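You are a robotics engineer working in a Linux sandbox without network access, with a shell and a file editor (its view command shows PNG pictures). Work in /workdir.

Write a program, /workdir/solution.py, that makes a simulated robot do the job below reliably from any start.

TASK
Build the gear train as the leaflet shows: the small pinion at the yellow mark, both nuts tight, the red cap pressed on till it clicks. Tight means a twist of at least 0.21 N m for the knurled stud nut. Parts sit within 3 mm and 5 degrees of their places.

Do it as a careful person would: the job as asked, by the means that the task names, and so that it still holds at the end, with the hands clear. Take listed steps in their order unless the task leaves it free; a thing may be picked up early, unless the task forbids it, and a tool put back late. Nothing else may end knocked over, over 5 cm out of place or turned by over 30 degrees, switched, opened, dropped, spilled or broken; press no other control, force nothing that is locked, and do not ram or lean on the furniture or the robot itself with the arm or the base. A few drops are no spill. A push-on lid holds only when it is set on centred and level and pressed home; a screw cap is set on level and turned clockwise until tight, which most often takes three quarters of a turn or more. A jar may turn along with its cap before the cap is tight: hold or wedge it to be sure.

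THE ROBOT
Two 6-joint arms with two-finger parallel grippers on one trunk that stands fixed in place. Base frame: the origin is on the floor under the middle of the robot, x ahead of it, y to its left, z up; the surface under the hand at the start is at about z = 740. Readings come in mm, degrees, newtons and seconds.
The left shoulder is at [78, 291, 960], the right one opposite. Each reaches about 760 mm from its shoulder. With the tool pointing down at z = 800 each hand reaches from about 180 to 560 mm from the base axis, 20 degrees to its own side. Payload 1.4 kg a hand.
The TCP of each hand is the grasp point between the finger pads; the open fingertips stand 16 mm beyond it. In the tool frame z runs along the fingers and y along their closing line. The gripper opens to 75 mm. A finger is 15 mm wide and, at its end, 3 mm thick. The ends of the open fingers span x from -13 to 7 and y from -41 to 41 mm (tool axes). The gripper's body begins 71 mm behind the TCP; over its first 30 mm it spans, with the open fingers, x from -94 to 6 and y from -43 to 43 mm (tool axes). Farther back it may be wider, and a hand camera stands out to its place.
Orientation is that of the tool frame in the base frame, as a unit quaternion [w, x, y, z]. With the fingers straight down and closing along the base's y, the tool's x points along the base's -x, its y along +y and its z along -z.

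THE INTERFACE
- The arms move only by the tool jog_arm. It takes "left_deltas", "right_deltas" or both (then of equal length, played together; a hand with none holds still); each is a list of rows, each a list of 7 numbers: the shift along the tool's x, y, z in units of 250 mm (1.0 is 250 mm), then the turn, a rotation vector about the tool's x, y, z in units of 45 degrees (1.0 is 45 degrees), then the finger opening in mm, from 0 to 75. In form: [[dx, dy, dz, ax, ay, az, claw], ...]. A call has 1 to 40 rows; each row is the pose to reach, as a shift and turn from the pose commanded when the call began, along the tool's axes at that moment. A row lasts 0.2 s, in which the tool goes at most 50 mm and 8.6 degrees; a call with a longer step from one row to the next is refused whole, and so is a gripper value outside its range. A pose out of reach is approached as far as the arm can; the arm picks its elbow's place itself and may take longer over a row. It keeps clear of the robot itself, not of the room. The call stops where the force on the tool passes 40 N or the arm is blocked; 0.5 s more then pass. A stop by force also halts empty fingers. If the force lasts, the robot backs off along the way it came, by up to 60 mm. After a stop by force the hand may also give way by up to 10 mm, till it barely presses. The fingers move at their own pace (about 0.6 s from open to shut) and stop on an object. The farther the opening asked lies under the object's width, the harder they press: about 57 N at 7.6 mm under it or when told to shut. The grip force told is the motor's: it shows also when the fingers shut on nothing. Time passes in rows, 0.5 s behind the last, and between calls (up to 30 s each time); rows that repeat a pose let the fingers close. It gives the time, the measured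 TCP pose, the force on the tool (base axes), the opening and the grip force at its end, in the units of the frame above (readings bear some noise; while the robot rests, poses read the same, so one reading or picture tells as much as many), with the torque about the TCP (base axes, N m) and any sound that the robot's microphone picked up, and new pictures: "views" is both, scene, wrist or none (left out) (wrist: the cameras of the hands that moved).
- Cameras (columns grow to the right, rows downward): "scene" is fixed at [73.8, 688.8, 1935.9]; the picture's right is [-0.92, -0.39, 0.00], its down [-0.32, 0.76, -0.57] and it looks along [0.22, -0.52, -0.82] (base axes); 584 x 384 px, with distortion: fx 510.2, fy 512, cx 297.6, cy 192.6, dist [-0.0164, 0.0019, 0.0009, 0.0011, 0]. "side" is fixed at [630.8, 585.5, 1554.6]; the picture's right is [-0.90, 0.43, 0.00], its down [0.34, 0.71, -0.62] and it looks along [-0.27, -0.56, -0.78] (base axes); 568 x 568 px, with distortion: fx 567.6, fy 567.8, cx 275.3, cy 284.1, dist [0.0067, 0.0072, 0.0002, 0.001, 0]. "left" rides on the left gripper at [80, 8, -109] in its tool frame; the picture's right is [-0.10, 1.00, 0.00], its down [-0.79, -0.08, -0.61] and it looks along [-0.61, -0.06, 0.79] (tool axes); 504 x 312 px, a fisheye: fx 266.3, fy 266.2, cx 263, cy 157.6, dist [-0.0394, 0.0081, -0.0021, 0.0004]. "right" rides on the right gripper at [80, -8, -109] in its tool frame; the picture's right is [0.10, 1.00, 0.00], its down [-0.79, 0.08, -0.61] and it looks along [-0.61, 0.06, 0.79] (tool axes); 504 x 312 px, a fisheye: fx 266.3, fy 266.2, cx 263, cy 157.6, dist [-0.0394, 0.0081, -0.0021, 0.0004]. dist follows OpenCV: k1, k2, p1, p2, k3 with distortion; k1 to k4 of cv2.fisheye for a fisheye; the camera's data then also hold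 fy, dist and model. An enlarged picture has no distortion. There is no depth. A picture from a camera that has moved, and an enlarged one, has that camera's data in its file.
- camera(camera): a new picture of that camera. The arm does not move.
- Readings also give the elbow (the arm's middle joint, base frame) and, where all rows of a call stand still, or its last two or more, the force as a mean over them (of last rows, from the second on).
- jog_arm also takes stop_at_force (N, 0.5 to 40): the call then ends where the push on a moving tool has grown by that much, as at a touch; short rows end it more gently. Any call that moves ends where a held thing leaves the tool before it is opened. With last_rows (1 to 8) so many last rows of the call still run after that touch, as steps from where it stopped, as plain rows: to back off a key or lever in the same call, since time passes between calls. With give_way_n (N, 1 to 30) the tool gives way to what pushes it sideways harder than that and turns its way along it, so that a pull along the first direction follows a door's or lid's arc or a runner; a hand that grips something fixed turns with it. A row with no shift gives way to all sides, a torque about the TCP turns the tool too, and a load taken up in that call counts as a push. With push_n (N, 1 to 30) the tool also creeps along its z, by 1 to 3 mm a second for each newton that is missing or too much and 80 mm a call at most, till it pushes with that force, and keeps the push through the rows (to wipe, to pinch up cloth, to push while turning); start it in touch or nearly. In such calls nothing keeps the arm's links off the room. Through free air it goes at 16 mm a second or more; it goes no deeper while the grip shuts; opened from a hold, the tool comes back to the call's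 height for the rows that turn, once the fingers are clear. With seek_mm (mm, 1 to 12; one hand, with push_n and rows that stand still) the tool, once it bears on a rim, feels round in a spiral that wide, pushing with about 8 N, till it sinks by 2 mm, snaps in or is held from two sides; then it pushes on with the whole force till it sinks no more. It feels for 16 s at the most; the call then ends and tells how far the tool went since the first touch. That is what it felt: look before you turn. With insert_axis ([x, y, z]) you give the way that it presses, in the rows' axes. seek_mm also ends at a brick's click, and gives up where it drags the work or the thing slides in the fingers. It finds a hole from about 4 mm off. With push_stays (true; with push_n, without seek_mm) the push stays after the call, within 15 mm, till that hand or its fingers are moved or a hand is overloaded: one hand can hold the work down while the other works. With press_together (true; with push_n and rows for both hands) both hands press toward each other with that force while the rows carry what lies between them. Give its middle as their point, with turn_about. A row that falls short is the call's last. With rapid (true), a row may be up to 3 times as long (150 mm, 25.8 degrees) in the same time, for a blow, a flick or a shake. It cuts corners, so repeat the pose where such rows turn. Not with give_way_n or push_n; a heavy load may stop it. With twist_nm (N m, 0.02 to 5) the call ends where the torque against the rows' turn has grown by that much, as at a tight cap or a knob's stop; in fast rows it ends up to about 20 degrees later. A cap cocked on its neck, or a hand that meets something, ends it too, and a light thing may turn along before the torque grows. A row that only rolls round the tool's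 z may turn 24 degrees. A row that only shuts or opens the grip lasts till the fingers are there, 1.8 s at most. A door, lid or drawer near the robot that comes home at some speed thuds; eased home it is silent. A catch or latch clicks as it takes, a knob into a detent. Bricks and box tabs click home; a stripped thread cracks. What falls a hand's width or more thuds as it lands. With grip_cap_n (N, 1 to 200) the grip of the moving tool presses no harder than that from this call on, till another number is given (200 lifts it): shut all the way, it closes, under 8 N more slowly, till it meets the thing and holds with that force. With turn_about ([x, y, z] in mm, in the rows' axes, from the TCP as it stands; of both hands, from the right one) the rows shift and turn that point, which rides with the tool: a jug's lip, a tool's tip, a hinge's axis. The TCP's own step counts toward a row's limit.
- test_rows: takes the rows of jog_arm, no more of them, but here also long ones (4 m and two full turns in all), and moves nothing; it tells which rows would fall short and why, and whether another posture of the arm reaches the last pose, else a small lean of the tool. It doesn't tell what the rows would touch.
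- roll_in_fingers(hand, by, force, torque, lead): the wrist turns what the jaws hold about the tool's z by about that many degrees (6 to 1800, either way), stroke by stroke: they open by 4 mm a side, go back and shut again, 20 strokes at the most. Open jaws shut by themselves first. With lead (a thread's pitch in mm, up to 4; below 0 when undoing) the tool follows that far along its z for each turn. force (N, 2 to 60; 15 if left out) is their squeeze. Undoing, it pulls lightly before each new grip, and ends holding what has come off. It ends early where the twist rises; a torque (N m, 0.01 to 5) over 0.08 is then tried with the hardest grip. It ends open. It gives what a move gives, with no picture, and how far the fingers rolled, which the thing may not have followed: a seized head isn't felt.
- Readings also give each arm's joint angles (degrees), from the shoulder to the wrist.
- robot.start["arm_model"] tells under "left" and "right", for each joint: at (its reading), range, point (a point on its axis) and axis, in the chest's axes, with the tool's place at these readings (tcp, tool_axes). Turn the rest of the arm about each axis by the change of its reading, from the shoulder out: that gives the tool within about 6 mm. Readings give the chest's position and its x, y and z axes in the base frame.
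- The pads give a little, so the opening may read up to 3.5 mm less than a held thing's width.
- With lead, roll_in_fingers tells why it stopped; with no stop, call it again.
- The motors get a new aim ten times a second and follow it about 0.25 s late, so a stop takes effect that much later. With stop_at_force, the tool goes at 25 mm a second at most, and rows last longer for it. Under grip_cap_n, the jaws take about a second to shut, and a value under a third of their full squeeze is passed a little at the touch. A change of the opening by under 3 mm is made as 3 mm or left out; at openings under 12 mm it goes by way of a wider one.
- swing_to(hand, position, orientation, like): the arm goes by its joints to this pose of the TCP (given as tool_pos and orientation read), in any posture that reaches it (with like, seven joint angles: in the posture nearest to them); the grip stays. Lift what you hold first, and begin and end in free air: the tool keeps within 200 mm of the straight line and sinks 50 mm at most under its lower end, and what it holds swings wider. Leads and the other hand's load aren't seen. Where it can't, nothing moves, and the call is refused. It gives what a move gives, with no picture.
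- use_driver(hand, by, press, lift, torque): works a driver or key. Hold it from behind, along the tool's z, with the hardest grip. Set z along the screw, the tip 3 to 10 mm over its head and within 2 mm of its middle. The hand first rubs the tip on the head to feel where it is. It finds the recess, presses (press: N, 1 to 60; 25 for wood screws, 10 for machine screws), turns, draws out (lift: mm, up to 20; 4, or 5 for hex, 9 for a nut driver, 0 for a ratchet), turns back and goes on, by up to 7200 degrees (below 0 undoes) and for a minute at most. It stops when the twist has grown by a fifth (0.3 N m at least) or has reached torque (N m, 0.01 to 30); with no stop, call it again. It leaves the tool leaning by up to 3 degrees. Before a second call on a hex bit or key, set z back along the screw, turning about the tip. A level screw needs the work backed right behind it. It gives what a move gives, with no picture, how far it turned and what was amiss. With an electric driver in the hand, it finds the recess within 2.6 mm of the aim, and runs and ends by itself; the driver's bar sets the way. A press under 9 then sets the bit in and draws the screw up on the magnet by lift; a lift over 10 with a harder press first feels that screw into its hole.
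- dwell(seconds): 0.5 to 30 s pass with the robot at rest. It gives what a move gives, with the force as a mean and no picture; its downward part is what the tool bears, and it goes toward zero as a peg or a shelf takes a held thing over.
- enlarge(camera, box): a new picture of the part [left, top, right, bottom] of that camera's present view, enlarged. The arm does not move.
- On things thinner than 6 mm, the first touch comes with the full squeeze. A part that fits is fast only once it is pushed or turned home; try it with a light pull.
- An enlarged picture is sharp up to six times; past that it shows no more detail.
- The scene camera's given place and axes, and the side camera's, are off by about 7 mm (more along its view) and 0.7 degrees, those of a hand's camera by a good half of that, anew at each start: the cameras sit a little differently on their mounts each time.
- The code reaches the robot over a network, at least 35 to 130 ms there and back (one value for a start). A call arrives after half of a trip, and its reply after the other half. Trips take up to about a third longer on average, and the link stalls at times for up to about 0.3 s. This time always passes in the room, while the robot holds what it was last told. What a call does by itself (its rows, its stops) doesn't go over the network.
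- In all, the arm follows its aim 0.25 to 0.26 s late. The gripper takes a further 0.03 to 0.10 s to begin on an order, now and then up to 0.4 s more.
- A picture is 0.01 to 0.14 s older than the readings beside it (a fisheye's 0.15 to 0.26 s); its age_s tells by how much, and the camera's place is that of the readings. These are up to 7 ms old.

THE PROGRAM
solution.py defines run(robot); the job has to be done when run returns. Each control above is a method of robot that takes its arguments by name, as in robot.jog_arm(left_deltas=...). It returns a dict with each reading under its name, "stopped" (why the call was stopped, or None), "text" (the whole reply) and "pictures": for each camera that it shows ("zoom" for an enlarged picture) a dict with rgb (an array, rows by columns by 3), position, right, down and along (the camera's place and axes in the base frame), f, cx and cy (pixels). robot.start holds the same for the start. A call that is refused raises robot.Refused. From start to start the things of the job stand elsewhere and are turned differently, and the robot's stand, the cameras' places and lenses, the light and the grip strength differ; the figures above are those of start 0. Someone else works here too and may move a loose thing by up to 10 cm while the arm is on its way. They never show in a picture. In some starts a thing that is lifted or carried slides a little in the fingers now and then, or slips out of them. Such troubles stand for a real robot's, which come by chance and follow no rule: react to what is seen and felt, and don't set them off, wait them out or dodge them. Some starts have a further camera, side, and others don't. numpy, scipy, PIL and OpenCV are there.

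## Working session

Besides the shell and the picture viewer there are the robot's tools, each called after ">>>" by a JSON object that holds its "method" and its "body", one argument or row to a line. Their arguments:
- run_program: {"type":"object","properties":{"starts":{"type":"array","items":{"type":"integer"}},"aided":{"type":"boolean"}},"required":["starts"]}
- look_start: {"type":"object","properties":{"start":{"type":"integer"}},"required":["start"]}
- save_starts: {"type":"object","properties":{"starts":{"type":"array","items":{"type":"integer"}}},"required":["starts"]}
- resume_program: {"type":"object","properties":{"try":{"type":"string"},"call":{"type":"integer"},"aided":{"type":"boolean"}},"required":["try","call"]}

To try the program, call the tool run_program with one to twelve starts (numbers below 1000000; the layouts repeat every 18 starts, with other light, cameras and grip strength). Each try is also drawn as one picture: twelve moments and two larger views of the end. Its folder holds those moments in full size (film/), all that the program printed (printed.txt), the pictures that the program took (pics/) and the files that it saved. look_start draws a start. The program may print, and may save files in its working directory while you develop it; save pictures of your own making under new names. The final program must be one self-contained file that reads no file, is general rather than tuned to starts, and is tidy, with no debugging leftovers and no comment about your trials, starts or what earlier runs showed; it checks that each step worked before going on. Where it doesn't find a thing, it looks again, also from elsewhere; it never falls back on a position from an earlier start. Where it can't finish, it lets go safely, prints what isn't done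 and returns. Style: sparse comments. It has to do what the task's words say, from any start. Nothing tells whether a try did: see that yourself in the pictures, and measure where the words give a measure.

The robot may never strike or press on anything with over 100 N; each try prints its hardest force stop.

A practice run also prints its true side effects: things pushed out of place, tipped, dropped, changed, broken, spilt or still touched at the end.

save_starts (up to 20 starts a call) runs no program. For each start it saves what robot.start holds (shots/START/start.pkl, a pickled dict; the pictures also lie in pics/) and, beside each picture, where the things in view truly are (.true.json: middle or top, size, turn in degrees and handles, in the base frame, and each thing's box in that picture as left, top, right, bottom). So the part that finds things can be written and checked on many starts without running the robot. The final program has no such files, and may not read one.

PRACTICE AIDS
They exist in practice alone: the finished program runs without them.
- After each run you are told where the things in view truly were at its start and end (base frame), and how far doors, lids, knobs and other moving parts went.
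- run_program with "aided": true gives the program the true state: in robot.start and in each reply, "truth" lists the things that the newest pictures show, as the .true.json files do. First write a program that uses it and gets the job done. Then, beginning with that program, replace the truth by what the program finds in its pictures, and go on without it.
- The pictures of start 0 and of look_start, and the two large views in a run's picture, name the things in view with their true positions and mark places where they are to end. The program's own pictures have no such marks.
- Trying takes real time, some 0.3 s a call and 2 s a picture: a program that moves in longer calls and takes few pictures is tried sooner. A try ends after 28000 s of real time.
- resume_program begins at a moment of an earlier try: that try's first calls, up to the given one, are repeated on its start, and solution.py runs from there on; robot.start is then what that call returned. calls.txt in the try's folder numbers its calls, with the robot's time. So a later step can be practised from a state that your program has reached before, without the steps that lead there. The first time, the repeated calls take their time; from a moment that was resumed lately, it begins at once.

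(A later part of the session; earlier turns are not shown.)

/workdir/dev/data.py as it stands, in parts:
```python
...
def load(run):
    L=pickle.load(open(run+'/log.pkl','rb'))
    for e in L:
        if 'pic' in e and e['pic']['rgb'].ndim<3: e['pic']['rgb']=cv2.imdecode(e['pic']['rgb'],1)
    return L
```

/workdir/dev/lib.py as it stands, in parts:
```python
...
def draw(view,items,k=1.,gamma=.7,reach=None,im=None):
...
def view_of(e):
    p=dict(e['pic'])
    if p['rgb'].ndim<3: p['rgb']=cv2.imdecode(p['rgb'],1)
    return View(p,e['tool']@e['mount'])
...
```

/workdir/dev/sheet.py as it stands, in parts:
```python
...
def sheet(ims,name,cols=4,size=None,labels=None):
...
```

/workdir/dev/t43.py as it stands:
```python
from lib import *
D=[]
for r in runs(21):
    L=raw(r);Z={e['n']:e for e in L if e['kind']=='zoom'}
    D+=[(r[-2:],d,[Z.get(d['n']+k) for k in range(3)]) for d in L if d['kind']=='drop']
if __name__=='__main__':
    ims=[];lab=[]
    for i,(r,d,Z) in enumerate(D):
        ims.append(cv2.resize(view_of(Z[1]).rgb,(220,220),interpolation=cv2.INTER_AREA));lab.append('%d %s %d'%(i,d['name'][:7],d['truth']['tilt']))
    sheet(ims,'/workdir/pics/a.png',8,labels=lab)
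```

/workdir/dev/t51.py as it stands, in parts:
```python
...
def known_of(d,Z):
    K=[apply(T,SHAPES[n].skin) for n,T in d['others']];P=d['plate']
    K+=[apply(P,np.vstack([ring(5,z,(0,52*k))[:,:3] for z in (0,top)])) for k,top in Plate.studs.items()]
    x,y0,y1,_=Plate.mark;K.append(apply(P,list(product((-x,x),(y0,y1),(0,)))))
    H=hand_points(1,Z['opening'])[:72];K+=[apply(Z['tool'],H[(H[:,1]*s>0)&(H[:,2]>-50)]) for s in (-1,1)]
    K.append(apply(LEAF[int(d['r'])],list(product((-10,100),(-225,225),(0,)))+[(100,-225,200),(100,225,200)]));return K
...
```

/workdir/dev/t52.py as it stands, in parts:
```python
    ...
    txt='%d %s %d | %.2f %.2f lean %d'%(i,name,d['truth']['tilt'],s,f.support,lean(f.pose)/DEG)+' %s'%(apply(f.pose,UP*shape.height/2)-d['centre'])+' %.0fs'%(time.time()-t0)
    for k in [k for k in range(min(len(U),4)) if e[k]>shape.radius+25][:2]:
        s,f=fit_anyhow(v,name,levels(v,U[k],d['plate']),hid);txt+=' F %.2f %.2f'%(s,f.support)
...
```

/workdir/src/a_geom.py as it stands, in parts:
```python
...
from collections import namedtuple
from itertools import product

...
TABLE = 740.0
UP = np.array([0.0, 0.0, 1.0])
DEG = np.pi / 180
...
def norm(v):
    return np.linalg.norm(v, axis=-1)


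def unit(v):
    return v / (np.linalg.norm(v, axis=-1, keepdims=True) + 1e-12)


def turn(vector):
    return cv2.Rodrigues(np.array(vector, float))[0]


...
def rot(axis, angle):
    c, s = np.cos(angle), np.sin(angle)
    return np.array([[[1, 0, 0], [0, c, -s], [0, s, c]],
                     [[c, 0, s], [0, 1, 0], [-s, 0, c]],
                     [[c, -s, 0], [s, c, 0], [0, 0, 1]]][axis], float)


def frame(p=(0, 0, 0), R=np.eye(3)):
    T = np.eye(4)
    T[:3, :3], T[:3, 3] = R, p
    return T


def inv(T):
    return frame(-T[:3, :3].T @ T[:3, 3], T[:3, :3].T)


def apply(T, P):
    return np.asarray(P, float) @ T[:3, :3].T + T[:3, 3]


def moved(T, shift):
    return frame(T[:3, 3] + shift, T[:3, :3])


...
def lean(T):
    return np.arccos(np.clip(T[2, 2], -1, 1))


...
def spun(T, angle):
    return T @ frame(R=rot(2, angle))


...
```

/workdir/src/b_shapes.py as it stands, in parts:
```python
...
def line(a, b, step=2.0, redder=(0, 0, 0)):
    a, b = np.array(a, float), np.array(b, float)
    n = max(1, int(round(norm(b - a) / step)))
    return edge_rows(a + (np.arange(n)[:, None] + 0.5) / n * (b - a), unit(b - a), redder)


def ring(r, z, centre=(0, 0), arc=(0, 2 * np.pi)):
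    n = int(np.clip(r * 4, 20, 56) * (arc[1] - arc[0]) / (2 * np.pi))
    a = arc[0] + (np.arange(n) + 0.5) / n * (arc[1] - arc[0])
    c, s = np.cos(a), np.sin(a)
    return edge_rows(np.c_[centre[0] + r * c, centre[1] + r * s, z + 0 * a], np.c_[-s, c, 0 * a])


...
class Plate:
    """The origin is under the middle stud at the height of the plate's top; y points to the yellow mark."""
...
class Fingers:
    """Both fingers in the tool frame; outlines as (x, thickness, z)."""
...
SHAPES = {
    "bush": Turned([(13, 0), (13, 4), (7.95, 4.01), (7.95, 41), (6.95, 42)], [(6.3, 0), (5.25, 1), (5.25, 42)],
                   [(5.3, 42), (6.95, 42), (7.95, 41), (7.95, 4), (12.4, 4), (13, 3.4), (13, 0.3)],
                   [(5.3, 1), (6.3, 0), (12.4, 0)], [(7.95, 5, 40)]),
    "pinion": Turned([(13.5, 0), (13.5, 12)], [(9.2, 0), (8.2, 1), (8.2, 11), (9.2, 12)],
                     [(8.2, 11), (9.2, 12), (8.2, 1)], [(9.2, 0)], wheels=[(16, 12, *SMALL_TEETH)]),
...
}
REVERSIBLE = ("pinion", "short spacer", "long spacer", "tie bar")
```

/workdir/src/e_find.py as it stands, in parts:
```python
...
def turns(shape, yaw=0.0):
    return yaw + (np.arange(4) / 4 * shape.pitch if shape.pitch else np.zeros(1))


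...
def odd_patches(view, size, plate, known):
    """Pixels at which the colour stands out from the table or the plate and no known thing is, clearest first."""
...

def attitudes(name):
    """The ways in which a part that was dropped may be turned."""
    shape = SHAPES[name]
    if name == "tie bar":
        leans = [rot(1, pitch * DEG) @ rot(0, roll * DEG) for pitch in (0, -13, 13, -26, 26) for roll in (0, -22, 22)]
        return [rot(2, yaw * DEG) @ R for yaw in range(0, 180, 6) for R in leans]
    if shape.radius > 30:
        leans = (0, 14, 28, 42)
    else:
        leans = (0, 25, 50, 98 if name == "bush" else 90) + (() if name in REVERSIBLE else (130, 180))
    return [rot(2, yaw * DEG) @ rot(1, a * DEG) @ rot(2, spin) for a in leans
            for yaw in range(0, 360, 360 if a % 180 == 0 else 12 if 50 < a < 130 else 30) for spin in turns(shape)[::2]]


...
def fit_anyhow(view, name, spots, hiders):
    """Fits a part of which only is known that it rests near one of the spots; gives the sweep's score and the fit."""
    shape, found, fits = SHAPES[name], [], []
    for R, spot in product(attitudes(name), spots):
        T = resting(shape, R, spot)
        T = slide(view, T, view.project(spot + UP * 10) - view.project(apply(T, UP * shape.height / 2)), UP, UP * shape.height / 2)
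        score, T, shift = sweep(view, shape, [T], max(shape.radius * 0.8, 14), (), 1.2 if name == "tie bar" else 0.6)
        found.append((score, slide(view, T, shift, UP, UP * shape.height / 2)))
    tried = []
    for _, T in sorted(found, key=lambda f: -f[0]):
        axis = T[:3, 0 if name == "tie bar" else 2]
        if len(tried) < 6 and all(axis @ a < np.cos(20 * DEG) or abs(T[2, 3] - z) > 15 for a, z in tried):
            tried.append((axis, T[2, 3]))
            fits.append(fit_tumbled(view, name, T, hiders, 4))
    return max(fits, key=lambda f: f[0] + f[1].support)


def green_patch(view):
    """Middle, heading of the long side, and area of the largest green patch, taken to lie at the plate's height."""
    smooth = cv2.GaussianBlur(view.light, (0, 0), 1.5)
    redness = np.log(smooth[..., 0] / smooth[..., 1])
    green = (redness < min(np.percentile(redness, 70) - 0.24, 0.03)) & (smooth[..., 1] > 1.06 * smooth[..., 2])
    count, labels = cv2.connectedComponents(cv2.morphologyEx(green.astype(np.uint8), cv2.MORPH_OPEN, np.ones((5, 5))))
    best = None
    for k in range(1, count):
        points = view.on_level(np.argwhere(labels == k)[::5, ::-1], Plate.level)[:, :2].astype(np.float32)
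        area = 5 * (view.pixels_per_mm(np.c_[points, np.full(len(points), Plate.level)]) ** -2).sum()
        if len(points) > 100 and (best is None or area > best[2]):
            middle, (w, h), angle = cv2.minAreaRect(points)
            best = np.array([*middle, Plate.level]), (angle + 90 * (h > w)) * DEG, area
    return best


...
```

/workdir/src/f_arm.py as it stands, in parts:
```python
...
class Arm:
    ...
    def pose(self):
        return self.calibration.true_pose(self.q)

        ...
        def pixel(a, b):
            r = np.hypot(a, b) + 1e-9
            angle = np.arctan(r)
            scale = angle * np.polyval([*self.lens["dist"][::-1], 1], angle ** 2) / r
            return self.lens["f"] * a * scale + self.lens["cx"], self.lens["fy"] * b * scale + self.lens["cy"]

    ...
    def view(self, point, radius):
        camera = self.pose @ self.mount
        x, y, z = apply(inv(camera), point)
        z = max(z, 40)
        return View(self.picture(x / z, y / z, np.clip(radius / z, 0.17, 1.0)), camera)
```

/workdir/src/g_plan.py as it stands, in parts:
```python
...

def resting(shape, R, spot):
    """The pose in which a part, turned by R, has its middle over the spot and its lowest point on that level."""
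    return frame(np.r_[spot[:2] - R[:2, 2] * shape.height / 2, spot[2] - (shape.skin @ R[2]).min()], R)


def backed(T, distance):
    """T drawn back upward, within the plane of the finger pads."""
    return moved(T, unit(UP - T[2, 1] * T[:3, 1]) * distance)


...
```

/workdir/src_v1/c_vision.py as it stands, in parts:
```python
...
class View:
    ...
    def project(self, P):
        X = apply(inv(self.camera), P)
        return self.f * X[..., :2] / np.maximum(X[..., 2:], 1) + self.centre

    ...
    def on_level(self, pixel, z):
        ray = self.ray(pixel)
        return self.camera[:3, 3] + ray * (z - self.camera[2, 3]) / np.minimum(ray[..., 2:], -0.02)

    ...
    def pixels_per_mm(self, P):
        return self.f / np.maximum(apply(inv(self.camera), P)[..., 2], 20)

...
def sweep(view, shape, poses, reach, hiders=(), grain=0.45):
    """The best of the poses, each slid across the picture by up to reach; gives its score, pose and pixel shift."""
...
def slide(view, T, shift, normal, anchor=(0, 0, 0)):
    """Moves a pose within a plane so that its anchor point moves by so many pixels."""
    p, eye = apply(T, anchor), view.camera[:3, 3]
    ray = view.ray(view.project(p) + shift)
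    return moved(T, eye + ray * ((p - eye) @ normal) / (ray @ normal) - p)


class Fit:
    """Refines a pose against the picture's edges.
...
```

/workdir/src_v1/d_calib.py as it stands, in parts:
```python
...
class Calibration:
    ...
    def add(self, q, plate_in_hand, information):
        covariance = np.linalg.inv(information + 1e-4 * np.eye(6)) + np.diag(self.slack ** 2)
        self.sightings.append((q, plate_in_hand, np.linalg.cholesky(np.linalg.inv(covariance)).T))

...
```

```bash
cd /workdir && sed -i 's/sweep(view, shape, \[T\], max(shape.radius \* 0.8, 14), (), /sweep(view, shape, [T], max(shape.radius * 0.9, 19), (), /' src/e_find.py && sed -i "s/^    for k in \[k for k in range(min(len(U),4))/    v2=view_of(Z[2]);hid2=[(Fingers(Z[2]['opening']),Z[2]['tool'])]+hid[1:];s2,f2=fit_anyhow(v2,name,levels(v2,v2.project(d['centre']),d['plate']),hid2);out[i]+=(f2.pose,hid2);txt+=' || %.2f %.2f lean %d %s'%(s2,f2.support,lean(f2.pose)\/DEG,apply(f2.pose,UP*shape.height\/2)-d['centre'])\n    for k in [] and [k for k in range(min(len(U),4))/" dev/t52.py && (timeout 560 python dev/t52.py 0 > /tmp/p0.txt 2>&1 &  timeout 560 python dev/t52.py 1 > /tmp/p1.txt 2>&1; wait); sort -n /tmp/p0.txt /tmp/p1.txt | grep -v " 0 | 0.2[0-9] 0.[89].*|| 0.2[0-9] 0.[89]"; cat > dev/t53.py <<'E'
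from t43 import *
O={};[O.update(pickle.load(open('/tmp/tum%d.pkl'%k,'rb'))) for k in (0,1)]
ims=[];lab=[]
for a in sys.argv[1:]:
    i=int(a.strip('b'));r,d,Z=D[i];o=O[i];b='b' in a
    ims.append(draw(view_of(Z[2 if b else 1]),[(SHAPES[d['name']],o[4 if b else 2],o[5 if b else 3])],.75));lab.append(a)
sheet(ims,'/workdir/pics/a.png',4,labels=lab)
E
python dev/t53.py 8 9 9b 18 18b 29 10 10b 20 31 11b 4b
```

```text
0 bush 98 | 0.23 0.96 lean 97 [-0.4   1.76 -1.35] 1s || 0.23 0.94 lean 97 [ 1.21  3.11 -0.97]
1 bush 0 | -1.00 0.00 lean 11 [ 1.81 -3.52 11.33] 0s || 0.23 0.63 lean 0 [0.56 0.08 1.06]
3 short spacer 180 | 0.31 0.89 lean 0 [-0.07  0.47  0.34] 1s || 0.29 0.93 lean 0 [0.   0.33 0.31]
4 long spacer 90 | 0.17 0.77 lean 32 [-1.44 -5.62 -2.87] 1s || -1.00 0.00 lean 11 [0.37 7.12 8.81]
5 double gear 0 | 0.16 0.67 lean 6 [ 1.95  1.36 -1.49] 2s || 0.26 1.00 lean 0 [0.7  0.66 1.19]
7 tie bar 28 | 0.20 0.51 lean 35 [-25.18 -45.57  -1.33] 3s || 0.25 0.93 lean 27 [-0.42  1.36 -0.56]
8 nut 180 | 0.23 0.76 lean 179 [ 0.36  0.2  -1.43] 1s || 0.21 0.72 lean 175 [ 2.17  1.31 -3.8 ]
9 nut 90 | 0.13 0.61 lean 59 [ 5.4  10.06 30.83] 1s || 0.14 0.57 lean 88 [  0.3   -2.94 -17.66]
10 cap 90 | 0.21 0.74 lean 90 [-0.94 -3.51 -1.09] 0s || 0.18 0.81 lean 90 [-0.28 -4.08  0.91]
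11 bush 100 | 0.21 0.67 lean 99 [ 3.94 -5.71 -4.94] 1s || 0.16 0.90 lean 99 [2.29 1.43 1.43]
12 bush 98 | 0.18 0.90 lean 97 [-3.11  1.18  0.95] 1s || 0.22 0.87 lean 97 [-2.99  1.74  0.53]
14 short spacer 180 | 0.28 0.88 lean 0 [-0.67  1.48  0.9 ] 1s || 0.30 0.92 lean 0 [-0.77  1.92  1.03]
16 double gear 0 | 0.14 0.45 lean 9 [-6.67 -1.07  7.46] 2s || 0.22 1.00 lean 0 [-1.94 -1.59  0.87]
18 nut 90 | 0.16 0.79 lean 90 [ 0.21 -0.19  1.18] 1s || 0.13 0.80 lean 89 [-0.54  0.12  0.1 ]
19 nut 180 | 0.21 0.79 lean 175 [ 1.06 -0.61 -1.73] 1s || 0.22 0.76 lean 179 [ 2.13  1.24 -0.49]
20 cap 180 | 0.26 0.80 lean 168 [-1.34 -0.67  1.01] 1s || 0.27 0.79 lean 173 [-0.12  0.42 -4.92]
23 bush 98 | 0.21 0.87 lean 97 [1.11 1.82 1.63] 1s || 0.21 0.78 lean 97 [1.19 2.07 1.45]
24 pinion 180 | 0.24 0.97 lean 0 [-0.34  0.07 -0.86] 1s || 0.28 0.98 lean 0 [ 0.3   1.46 -2.65]
25 short spacer 0 | 0.30 0.93 lean 0 [-0.58  0.08  1.03] 1s || 0.28 0.91 lean 0 [-0.45  0.21  0.98]
26 long spacer 90 | 0.20 0.95 lean 89 [ 0.78 -0.31 -1.43] 1s || 0.20 0.91 lean 90 [ 1.13 -0.06 -0.37]
27 brass gear 0 | 0.22 0.92 lean 0 [ 0.84  2.01 -0.96] 2s || 0.30 0.98 lean 0 [ 0.78  1.76 -1.18]
28 tie bar 21 | 0.27 0.56 lean 9 [-34.14 -38.32 -14.6 ] 3s || 0.21 0.98 lean 20 [-0.39 -0.7  -0.99]
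29 nut 180 | 0.21 0.76 lean 174 [ 1.21 -0.11 -4.69] 1s || 0.23 0.76 lean 178 [  2.85  -0.57 -11.71]
30 nut 180 | 0.23 0.88 lean 179 [ 0.02 -0.23 -1.57] 1s || 0.23 0.91 lean 179 [ 0.15 -0.18 -2.37]
31 bush 98 | 0.17 0.53 lean 104 [2.66 2.55 3.73] 1s || 0.16 0.82 lean 97 [ 3.65  2.47 -1.2 ]
33 bush 98 | 0.21 0.89 lean 97 [ 4.23  5.71 -0.21] 1s || 0.18 0.87 lean 97 [ 4.46  4.82 -0.43]
35 short spacer 90 | 0.22 0.94 lean 90 [-0.59  0.06 -0.37] 1s || 0.19 0.92 lean 89 [-0.46 -0.   -0.86]
36 long spacer 90 | 0.21 0.90 lean 89 [ 3.92  3.57 -1.08] 1s || 0.20 0.91 lean 89 [ 3.27  2.91 -0.98]
37 brass gear 16 | 0.21 0.90 lean 15 [-0.03  0.13 -0.49] 2s || 0.27 0.88 lean 15 [ 0.07 -0.23 -0.65]
```

View /workdir/pics/a.png

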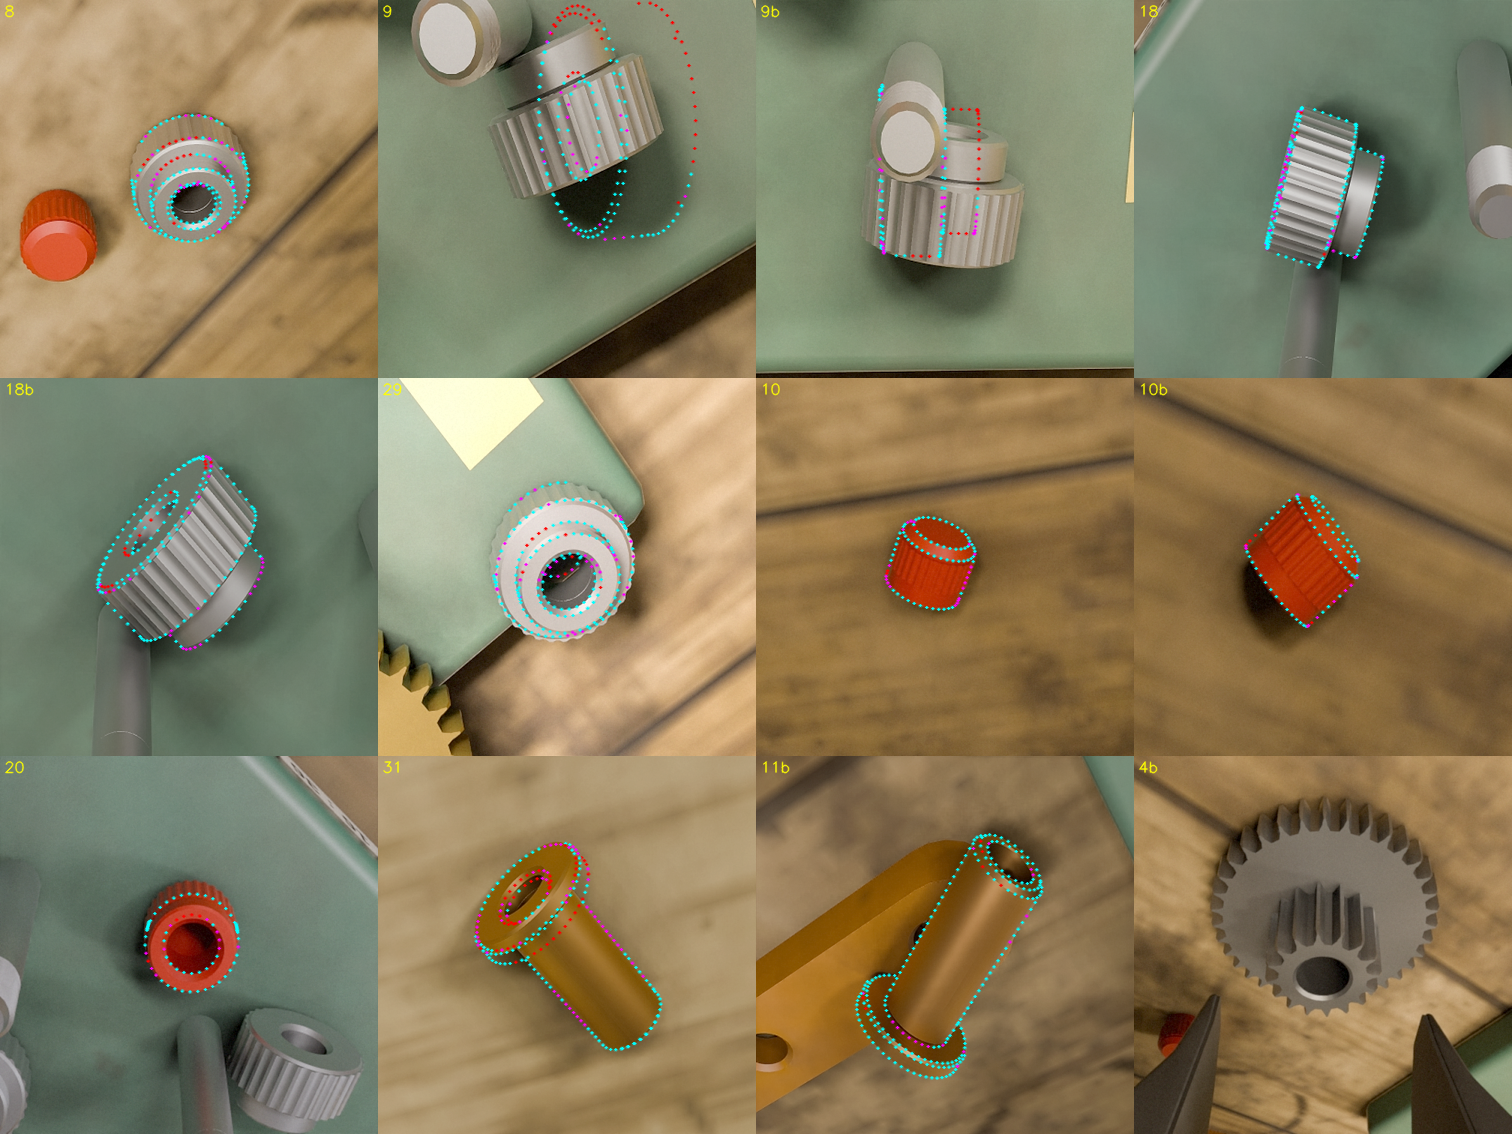

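```bash
cd /workdir && python - <<'E'
def sub(p,a,b):
    s=open(p).read();assert s.count(a)==1,(p,a,s.count(a));open(p,'w').write(s.replace(a,b))
sub('src/b_shapes.py','''REVERSIBLE = (''','''KNURLED = copy(SHAPES["nut"])
KNURLED.fixed = np.vstack([KNURLED.fixed] + [line([x, y, 7.5], [x, y, 16.5], 3) for x, y in ring(14, 0)[::2, :2]])
REVERSIBLE = (''')
sub('src/a_geom.py','from itertools','from copy import copy\nfrom itertools')
s=open('src/e_find.py').read()
a=s.index('def attitudes(name):');b=s.index('def green_patch')
s=s[:a]+'''def stable_leans(name):
    """The leans at which a part rests on a flat top: upright, on its side, upside down."""
    if SHAPES[name].radius > 30:
        return np.zeros(1)
    return np.radians([0, 97 if name == "bush" else 90, 180][:2 if name in REVERSIBLE else 3])


def attitudes(name):
    """The ways in which a part that was dropped may be turned."""
    if name == "tie bar":
        leans = [rot(1, pitch * DEG) @ rot(0, roll * DEG) for pitch in (0, -13, 13, -26, 26) for roll in (0, -22, 22)]
        return [rot(2, yaw * DEG) @ R for yaw in range(0, 180, 6) for R in leans]
    aslant = (14, 28, 42) if SHAPES[name].radius > 30 else (25, 55) if name in REVERSIBLE else (25, 55, 125, 155)
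    steps = [(a, 12 if np.sin(a) > 0.5 else 360) for a in stable_leans(name)] + [(a * DEG, 30) for a in aslant]
    return [rot(2, yaw * DEG) @ rot(1, a) @ rot(2, spin)
            for a, step in steps for yaw in range(0, 360, step) for spin in turns(SHAPES[name])[::2]]


def middle_of(shape, T):
    return apply(T, UP * shape.height / 2)


def resting(shape, R, spot):
    """The pose in which a part, turned by R, has its middle over the spot and its lowest point on that level."""
    return frame(np.r_[spot[:2] - R[:2, 2] * shape.height / 2, spot[2] - (shape.skin @ R[2]).min()], R)


def resting_at(view, shape, R, pixel, level):
    """The pose in which a part, turned by R, rests on a level with its middle at a pixel."""
    height = middle_of(shape, resting(shape, R, UP * level))[2]
    return resting(shape, R, np.r_[view.on_level(pixel, height)[:2], level])


def at_rest(view, name, fit, hiders):
    """The fit of a part that lies flat on the table or the plate, if the picture allows that; else the given fit."""
    shape, T = fit.shape, fit.pose
    off = min(stable_leans(name) - lean(T), key=abs)
    foot = apply(T, shape.skin)[:, 2].min()
    level = min((TABLE, Plate.level), key=lambda z: abs(z - foot))
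    if abs(off) > 15 * DEG or abs(foot - level) > 14:
        return fit
    V = resting_at(view, shape, turn(unit(np.cross(UP, T[:3, 2])) * off) @ T[:3, :3], view.project(middle_of(shape, T)), level)
    flat = Fit([view], shape, V, [0.3, 0.3, 6, 10, 10, 1], [1.2, 0.8, 0.5, 0.5], hiders, frame(middle_of(shape, V)))
    return flat if flat.support > fit.support - 0.07 else fit


def fit_tumbled(view, name, guess, hiders, reach):
    """Fits a part that lies anyhow near a guess; gives the sweep's score and the fit."""
    shape, bar = SHAPES[name], name == "tie bar"
    middle, ray = UP * shape.height / 2, unit(guess[:3, 3] - view.camera[:3, 3])
    tips = product((-8, 0, 8), (-6, 0, 6), (-2, 0, 2)) if bar else product((-8, 0, 8), (-8, 0, 8), (0,))
    poses = [spun(guess @ frame(middle, turn(np.radians(tip))) @ frame(-middle), a) for tip in tips for a in turns(shape)]
    _, T, shift = sweep(view, shape, poses, reach, hiders)
    T = slide(view, T, shift, ray, middle)
    score, T, shift = sweep(view, shape, [moved(T, ray * d) for d in range(-12, 13, 3)], 2, hiders)
    T = slide(view, T, shift, ray, middle)
    spins = {"double gear": range(0, 90, 10), "tie bar": (0, 180)}.get(name, (0,))
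    fits = (Fit([view], shape, spun(T, a * DEG), [8, 8, 8 if shape.period else 0.01, 10, 10, 10], [2, 1.2, 0.8, 0.5, 0.5],
                hiders, T @ frame(middle)) for a in spins)
    return score, at_rest(view, name, max(fits, key=lambda fit: fit.support), hiders)


def fit_anyhow(view, name, pixel, levels, hiders):
    """Fits a part of which only is known that it shows near a pixel; gives the merit of the fit and the pose."""
    shape, found, tried, fits = SHAPES[name], [], [], []
    for R, level in product(attitudes(name), levels):
        score, T, shift = sweep(view, KNURLED if name == "nut" else shape, [resting_at(view, shape, R, pixel, level)],
                                max(shape.radius * 0.9, 19), (), 1.2 if name == "tie bar" else 0.6)
        found.append((score, slide(view, T, shift, UP, UP * shape.height / 2)))
    for _, T in sorted(found, key=lambda f: -f[0]):
        axis, middle = T[:3, 0 if name == "tie bar" else 2], middle_of(shape, T)
        if len(tried) < 8 and all(axis @ a < np.cos(20 * DEG) or norm(middle - m) > 15 for a, m in tried):
            tried.append((axis, middle))
            score, fit = fit_tumbled(view, name, T, hiders, 4)
            fits.append((score + fit.support, fit.pose))
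    return max(fits, key=lambda f: f[0])


'''+s[b:]
open('src/e_find.py','w').write(s)
s=open('src/g_plan.py').read()
a=s.index('def resting(shape');b=s.index('def backed')
open('src/g_plan.py','w').write(s[:a]+s[b:])
E
cat > dev/t52.py <<'E'
from t51 import *
def levels(v,u,plate):
    ov=lambda z,m:(np.abs(apply(inv(plate),v.on_level(u,z+10))[:2])<np.add(Plate.half,m)).all()
    return [TABLE]*(not ov(TABLE,-10))+[z for z in Plate.level+np.arange(0,49,16) if ov(z,12)]
out={}
for i,(r,d,Z) in list(enumerate(D))[int(sys.argv[1])::2]:
    if len(sys.argv)>2 and str(i) not in sys.argv[2:]: continue
    v=view_of(Z[0]);name=d['name'];shape=SHAPES[name];t0=time.time()
    U=odd_patches(v,min(shape.radius,40),d['plate'],known_of(d,Z[0]));uc=v.project(d['centre']);e=norm(U-uc)/v.pixels_per_mm(d['centre']);ok=np.where(e<max(shape.radius*.9,16))[0]
    p=v.on_level(U[ok[0]] if len(ok) else uc,d['centre'][2]);txt='%d %s %d'%(i,name,d['truth']['tilt']);out[i]=(0,0);F=''
    for z in Z[1:]:
        if z is None: continue
        v1=view_of(z);hid=[(Fingers(z['opening']),z['tool']),(Plate(),d['plate'])]+[(SHAPES[n],T) for n,T in d['others'] if norm(T[:3,3]-d['centre'])<70]
        u=v1.project(p);m,T=fit_anyhow(v1,name,u,levels(v1,u,d['plate']),hid);out[i]+=(T,hid);p=middle_of(shape,T)
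        txt+=' | %.2f l%d %s'%(m,lean(T)/DEG,np.round(p-d['centre']))
        wrong=[n for n in ('bush','short spacer','nut','cap','long spacer','pinion') if n.split()[-1]!=name.split()[-1]][i%4]
        m,T=fit_anyhow(v1,wrong,u,levels(v1,u,d['plate']),hid);F+=' %s %.2f'%(wrong[:5],m)
    print(txt,'%.0fs'%(time.time()-t0),F,flush=True)
pickle.dump(out,open('/tmp/tum%s.pkl'%sys.argv[1],'wb'))
E
(timeout 570 python dev/t52.py 0 > /tmp/p0.txt 2>&1 &  timeout 570 python dev/t52.py 1 > /tmp/p1.txt 2>&1; wait); sort -n /tmp/p0.txt /tmp/p1.txt
```

```text
0 bush 98 | 1.19 l97 [-0.  2. -1.] | 1.12 l97 [ 1.  3. -0.] 3s  short 0.70 short 0.71
1 bush 0 | -1.00 l0 [-0.  0.  0.] | 0.86 l0 [1. 0. 0.] 2s  nut -1.00 nut 0.92
2 pinion 0 | 1.19 l0 [ 1. -0.  0.] | 1.17 l0 [ 0. -0.  0.] 5s  nut 0.56 nut 0.58
3 short spacer 180 | 1.19 l0 [-0.  0.  0.] | 1.22 l0 [-0.  0.  0.] 3s  pinio 0.85 pinio 0.82
4 long spacer 90 | 0.94 l32 [-1. -6. -3.] | -1.00 l0 [-1. -4. -0.] 2s  bush 0.72 bush -1.00
5 double gear 0 | 0.83 l6 [ 2.  1. -1.] | 1.25 l0 [1. 1. 1.] 6s  short 0.52 short 0.61
6 brass gear 0 | 1.14 l0 [ 1. -2. -1.] | 1.20 l0 [ 1. -2. -1.] 4s  nut 0.73 nut 0.77
7 tie bar 28 | 0.72 l35 [-25. -46.  -1.] | 1.04 l27 [-25. -42. -14.] 7s  cap 0.76 cap 0.51
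8 nut 180 | 0.98 l179 [-0.  1. -0.] | 0.99 l179 [ 0.  2. -0.] 4s  bush 0.76 bush 0.62
9 nut 90 | 0.65 l91 [ 6.  5. 16.] | 0.70 l94 [-4. -1. 12.] 4s  short 1.11 short 0.83
10 cap 90 | 0.91 l90 [-2. -3.  0.] | 1.01 l90 [-0. -4.  0.] 2s  nut 0.61 nut 0.65
11 bush 100 | 0.90 l99 [ 4. -6. -5.] | 1.06 l99 [2. 1. 1.] 4s  long  0.81 long  0.70
12 bush 98 | 1.04 l97 [-3.  1.  0.] | 1.03 l97 [-3.  2.  0.] 3s  short 1.09 short 0.53
13 pinion 0 | 1.21 l0 [ 0. -2.  0.] | 1.22 l0 [-0. -1. -0.] 3s  short 0.57 short 0.46
14 short spacer 180 | 1.15 l0 [-1.  2.  1.] | 1.22 l0 [-1.  2.  1.] 2s  cap 0.87 cap 0.94
15 long spacer 0 | 1.15 l0 [0. 0. 0.] | 1.21 l62 [-63.   4.  68.] 5s  pinio 1.04 pinio 1.23
16 double gear 0 | 0.60 l9 [-7. -1.  7.] | 1.21 l0 [-2. -2.  1.] 6s  bush 0.57 bush 0.62
17 brass gear 0 | 1.12 l0 [0. 1. 0.] | 1.25 l0 [0. 1. 0.] 7s  short 0.69 short 0.78
18 nut 90 | 0.93 l90 [ 0. -0.  0.] | 0.91 l89 [-1.  0.  0.] 4s  cap 0.90 cap 0.77
19 nut 180 | 0.94 l179 [0. 0. 0.] | 0.95 l179 [2. 1. 0.] 5s  long  0.97 long  0.68
20 cap 180 | 1.13 l157 [ 3.  4. -9.] | 1.19 l154 [  0.   5. -12.] 5s  bush 0.77 bush 0.79
21 bush 0 | 1.16 l0 [1. 1. 0.] | 1.16 l0 [1. 0. 0.] 3s  nut 0.74 nut 0.75
22 bush 0 | 1.21 l0 [2. 1. 1.] | 1.21 l0 [2. 1. 0.] 2s  cap 0.93 cap 0.99
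23 bush 98 | 1.08 l97 [1. 2. 1.] | 1.05 l97 [1. 2. 1.] 3s  long  0.71 long  0.81
24 pinion 180 | 1.21 l0 [-0.  0. -1.] | 1.26 l0 [-0.  2. -1.] 6s  bush 0.83 bush 0.79
25 short spacer 0 | 1.22 l0 [-1.  0.  1.] | 1.20 l0 [-0.  0.  1.] 4s  nut 0.73 nut 0.72
26 long spacer 90 | 1.11 l89 [ 1. -0. -1.] | 1.09 l90 [ 1. -0. -1.] 3s  cap 0.63 cap 0.73
27 brass gear 0 | 1.14 l0 [ 1.  2. -1.] | 1.28 l0 [ 1.  2. -1.] 6s  cap 0.69 cap 0.95
28 tie bar 21 | 0.82 l9 [-34. -38. -15.] | 0.99 l20 [-33. -39. -13.] 7s  bush 0.57 bush 0.67
29 nut 180 | 1.04 l179 [ 0. -0. -0.] | 1.08 l179 [ 0. -0. -0.] 6s  short 0.73 short 0.77
30 nut 180 | 1.07 l179 [-0.  0. -0.] | 1.09 l179 [-0. -0. -0.] 5s  cap 1.05 cap 1.16
31 bush 98 | 0.98 l97 [ 4.  2. -0.] | 0.98 l97 [ 4.  2. -1.] 4s  long  0.56 long  0.69
32 bush 0 | 1.22 l0 [2. 0. 0.] | 1.17 l0 [ 2. -0.  0.] 3s  short 0.64 short 0.71
33 bush 98 | 1.09 l97 [ 4.  6. -1.] | 1.04 l97 [ 5.  5. -1.] 3s  nut 0.76 nut 0.75
34 pinion 0 | 1.22 l0 [ 3.  2. -0.] | 1.22 l0 [ 3.  2. -0.] 3s  nut 0.47 nut 0.49
35 short spacer 90 | 1.16 l90 [-1. -0. -1.] | 1.11 l89 [-1.  0. -1.] 5s  pinio 0.88 pinio 0.64
36 long spacer 90 | 1.11 l89 [ 4.  4. -1.] | 1.12 l89 [ 3.  3. -1.] 4s  bush 0.55 bush 0.60
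37 brass gear 16 | 1.11 l15 [-0.  0. -0.] | 1.15 l15 [ 0. -0. -1.] 7s  short 0.61 short 0.69
```

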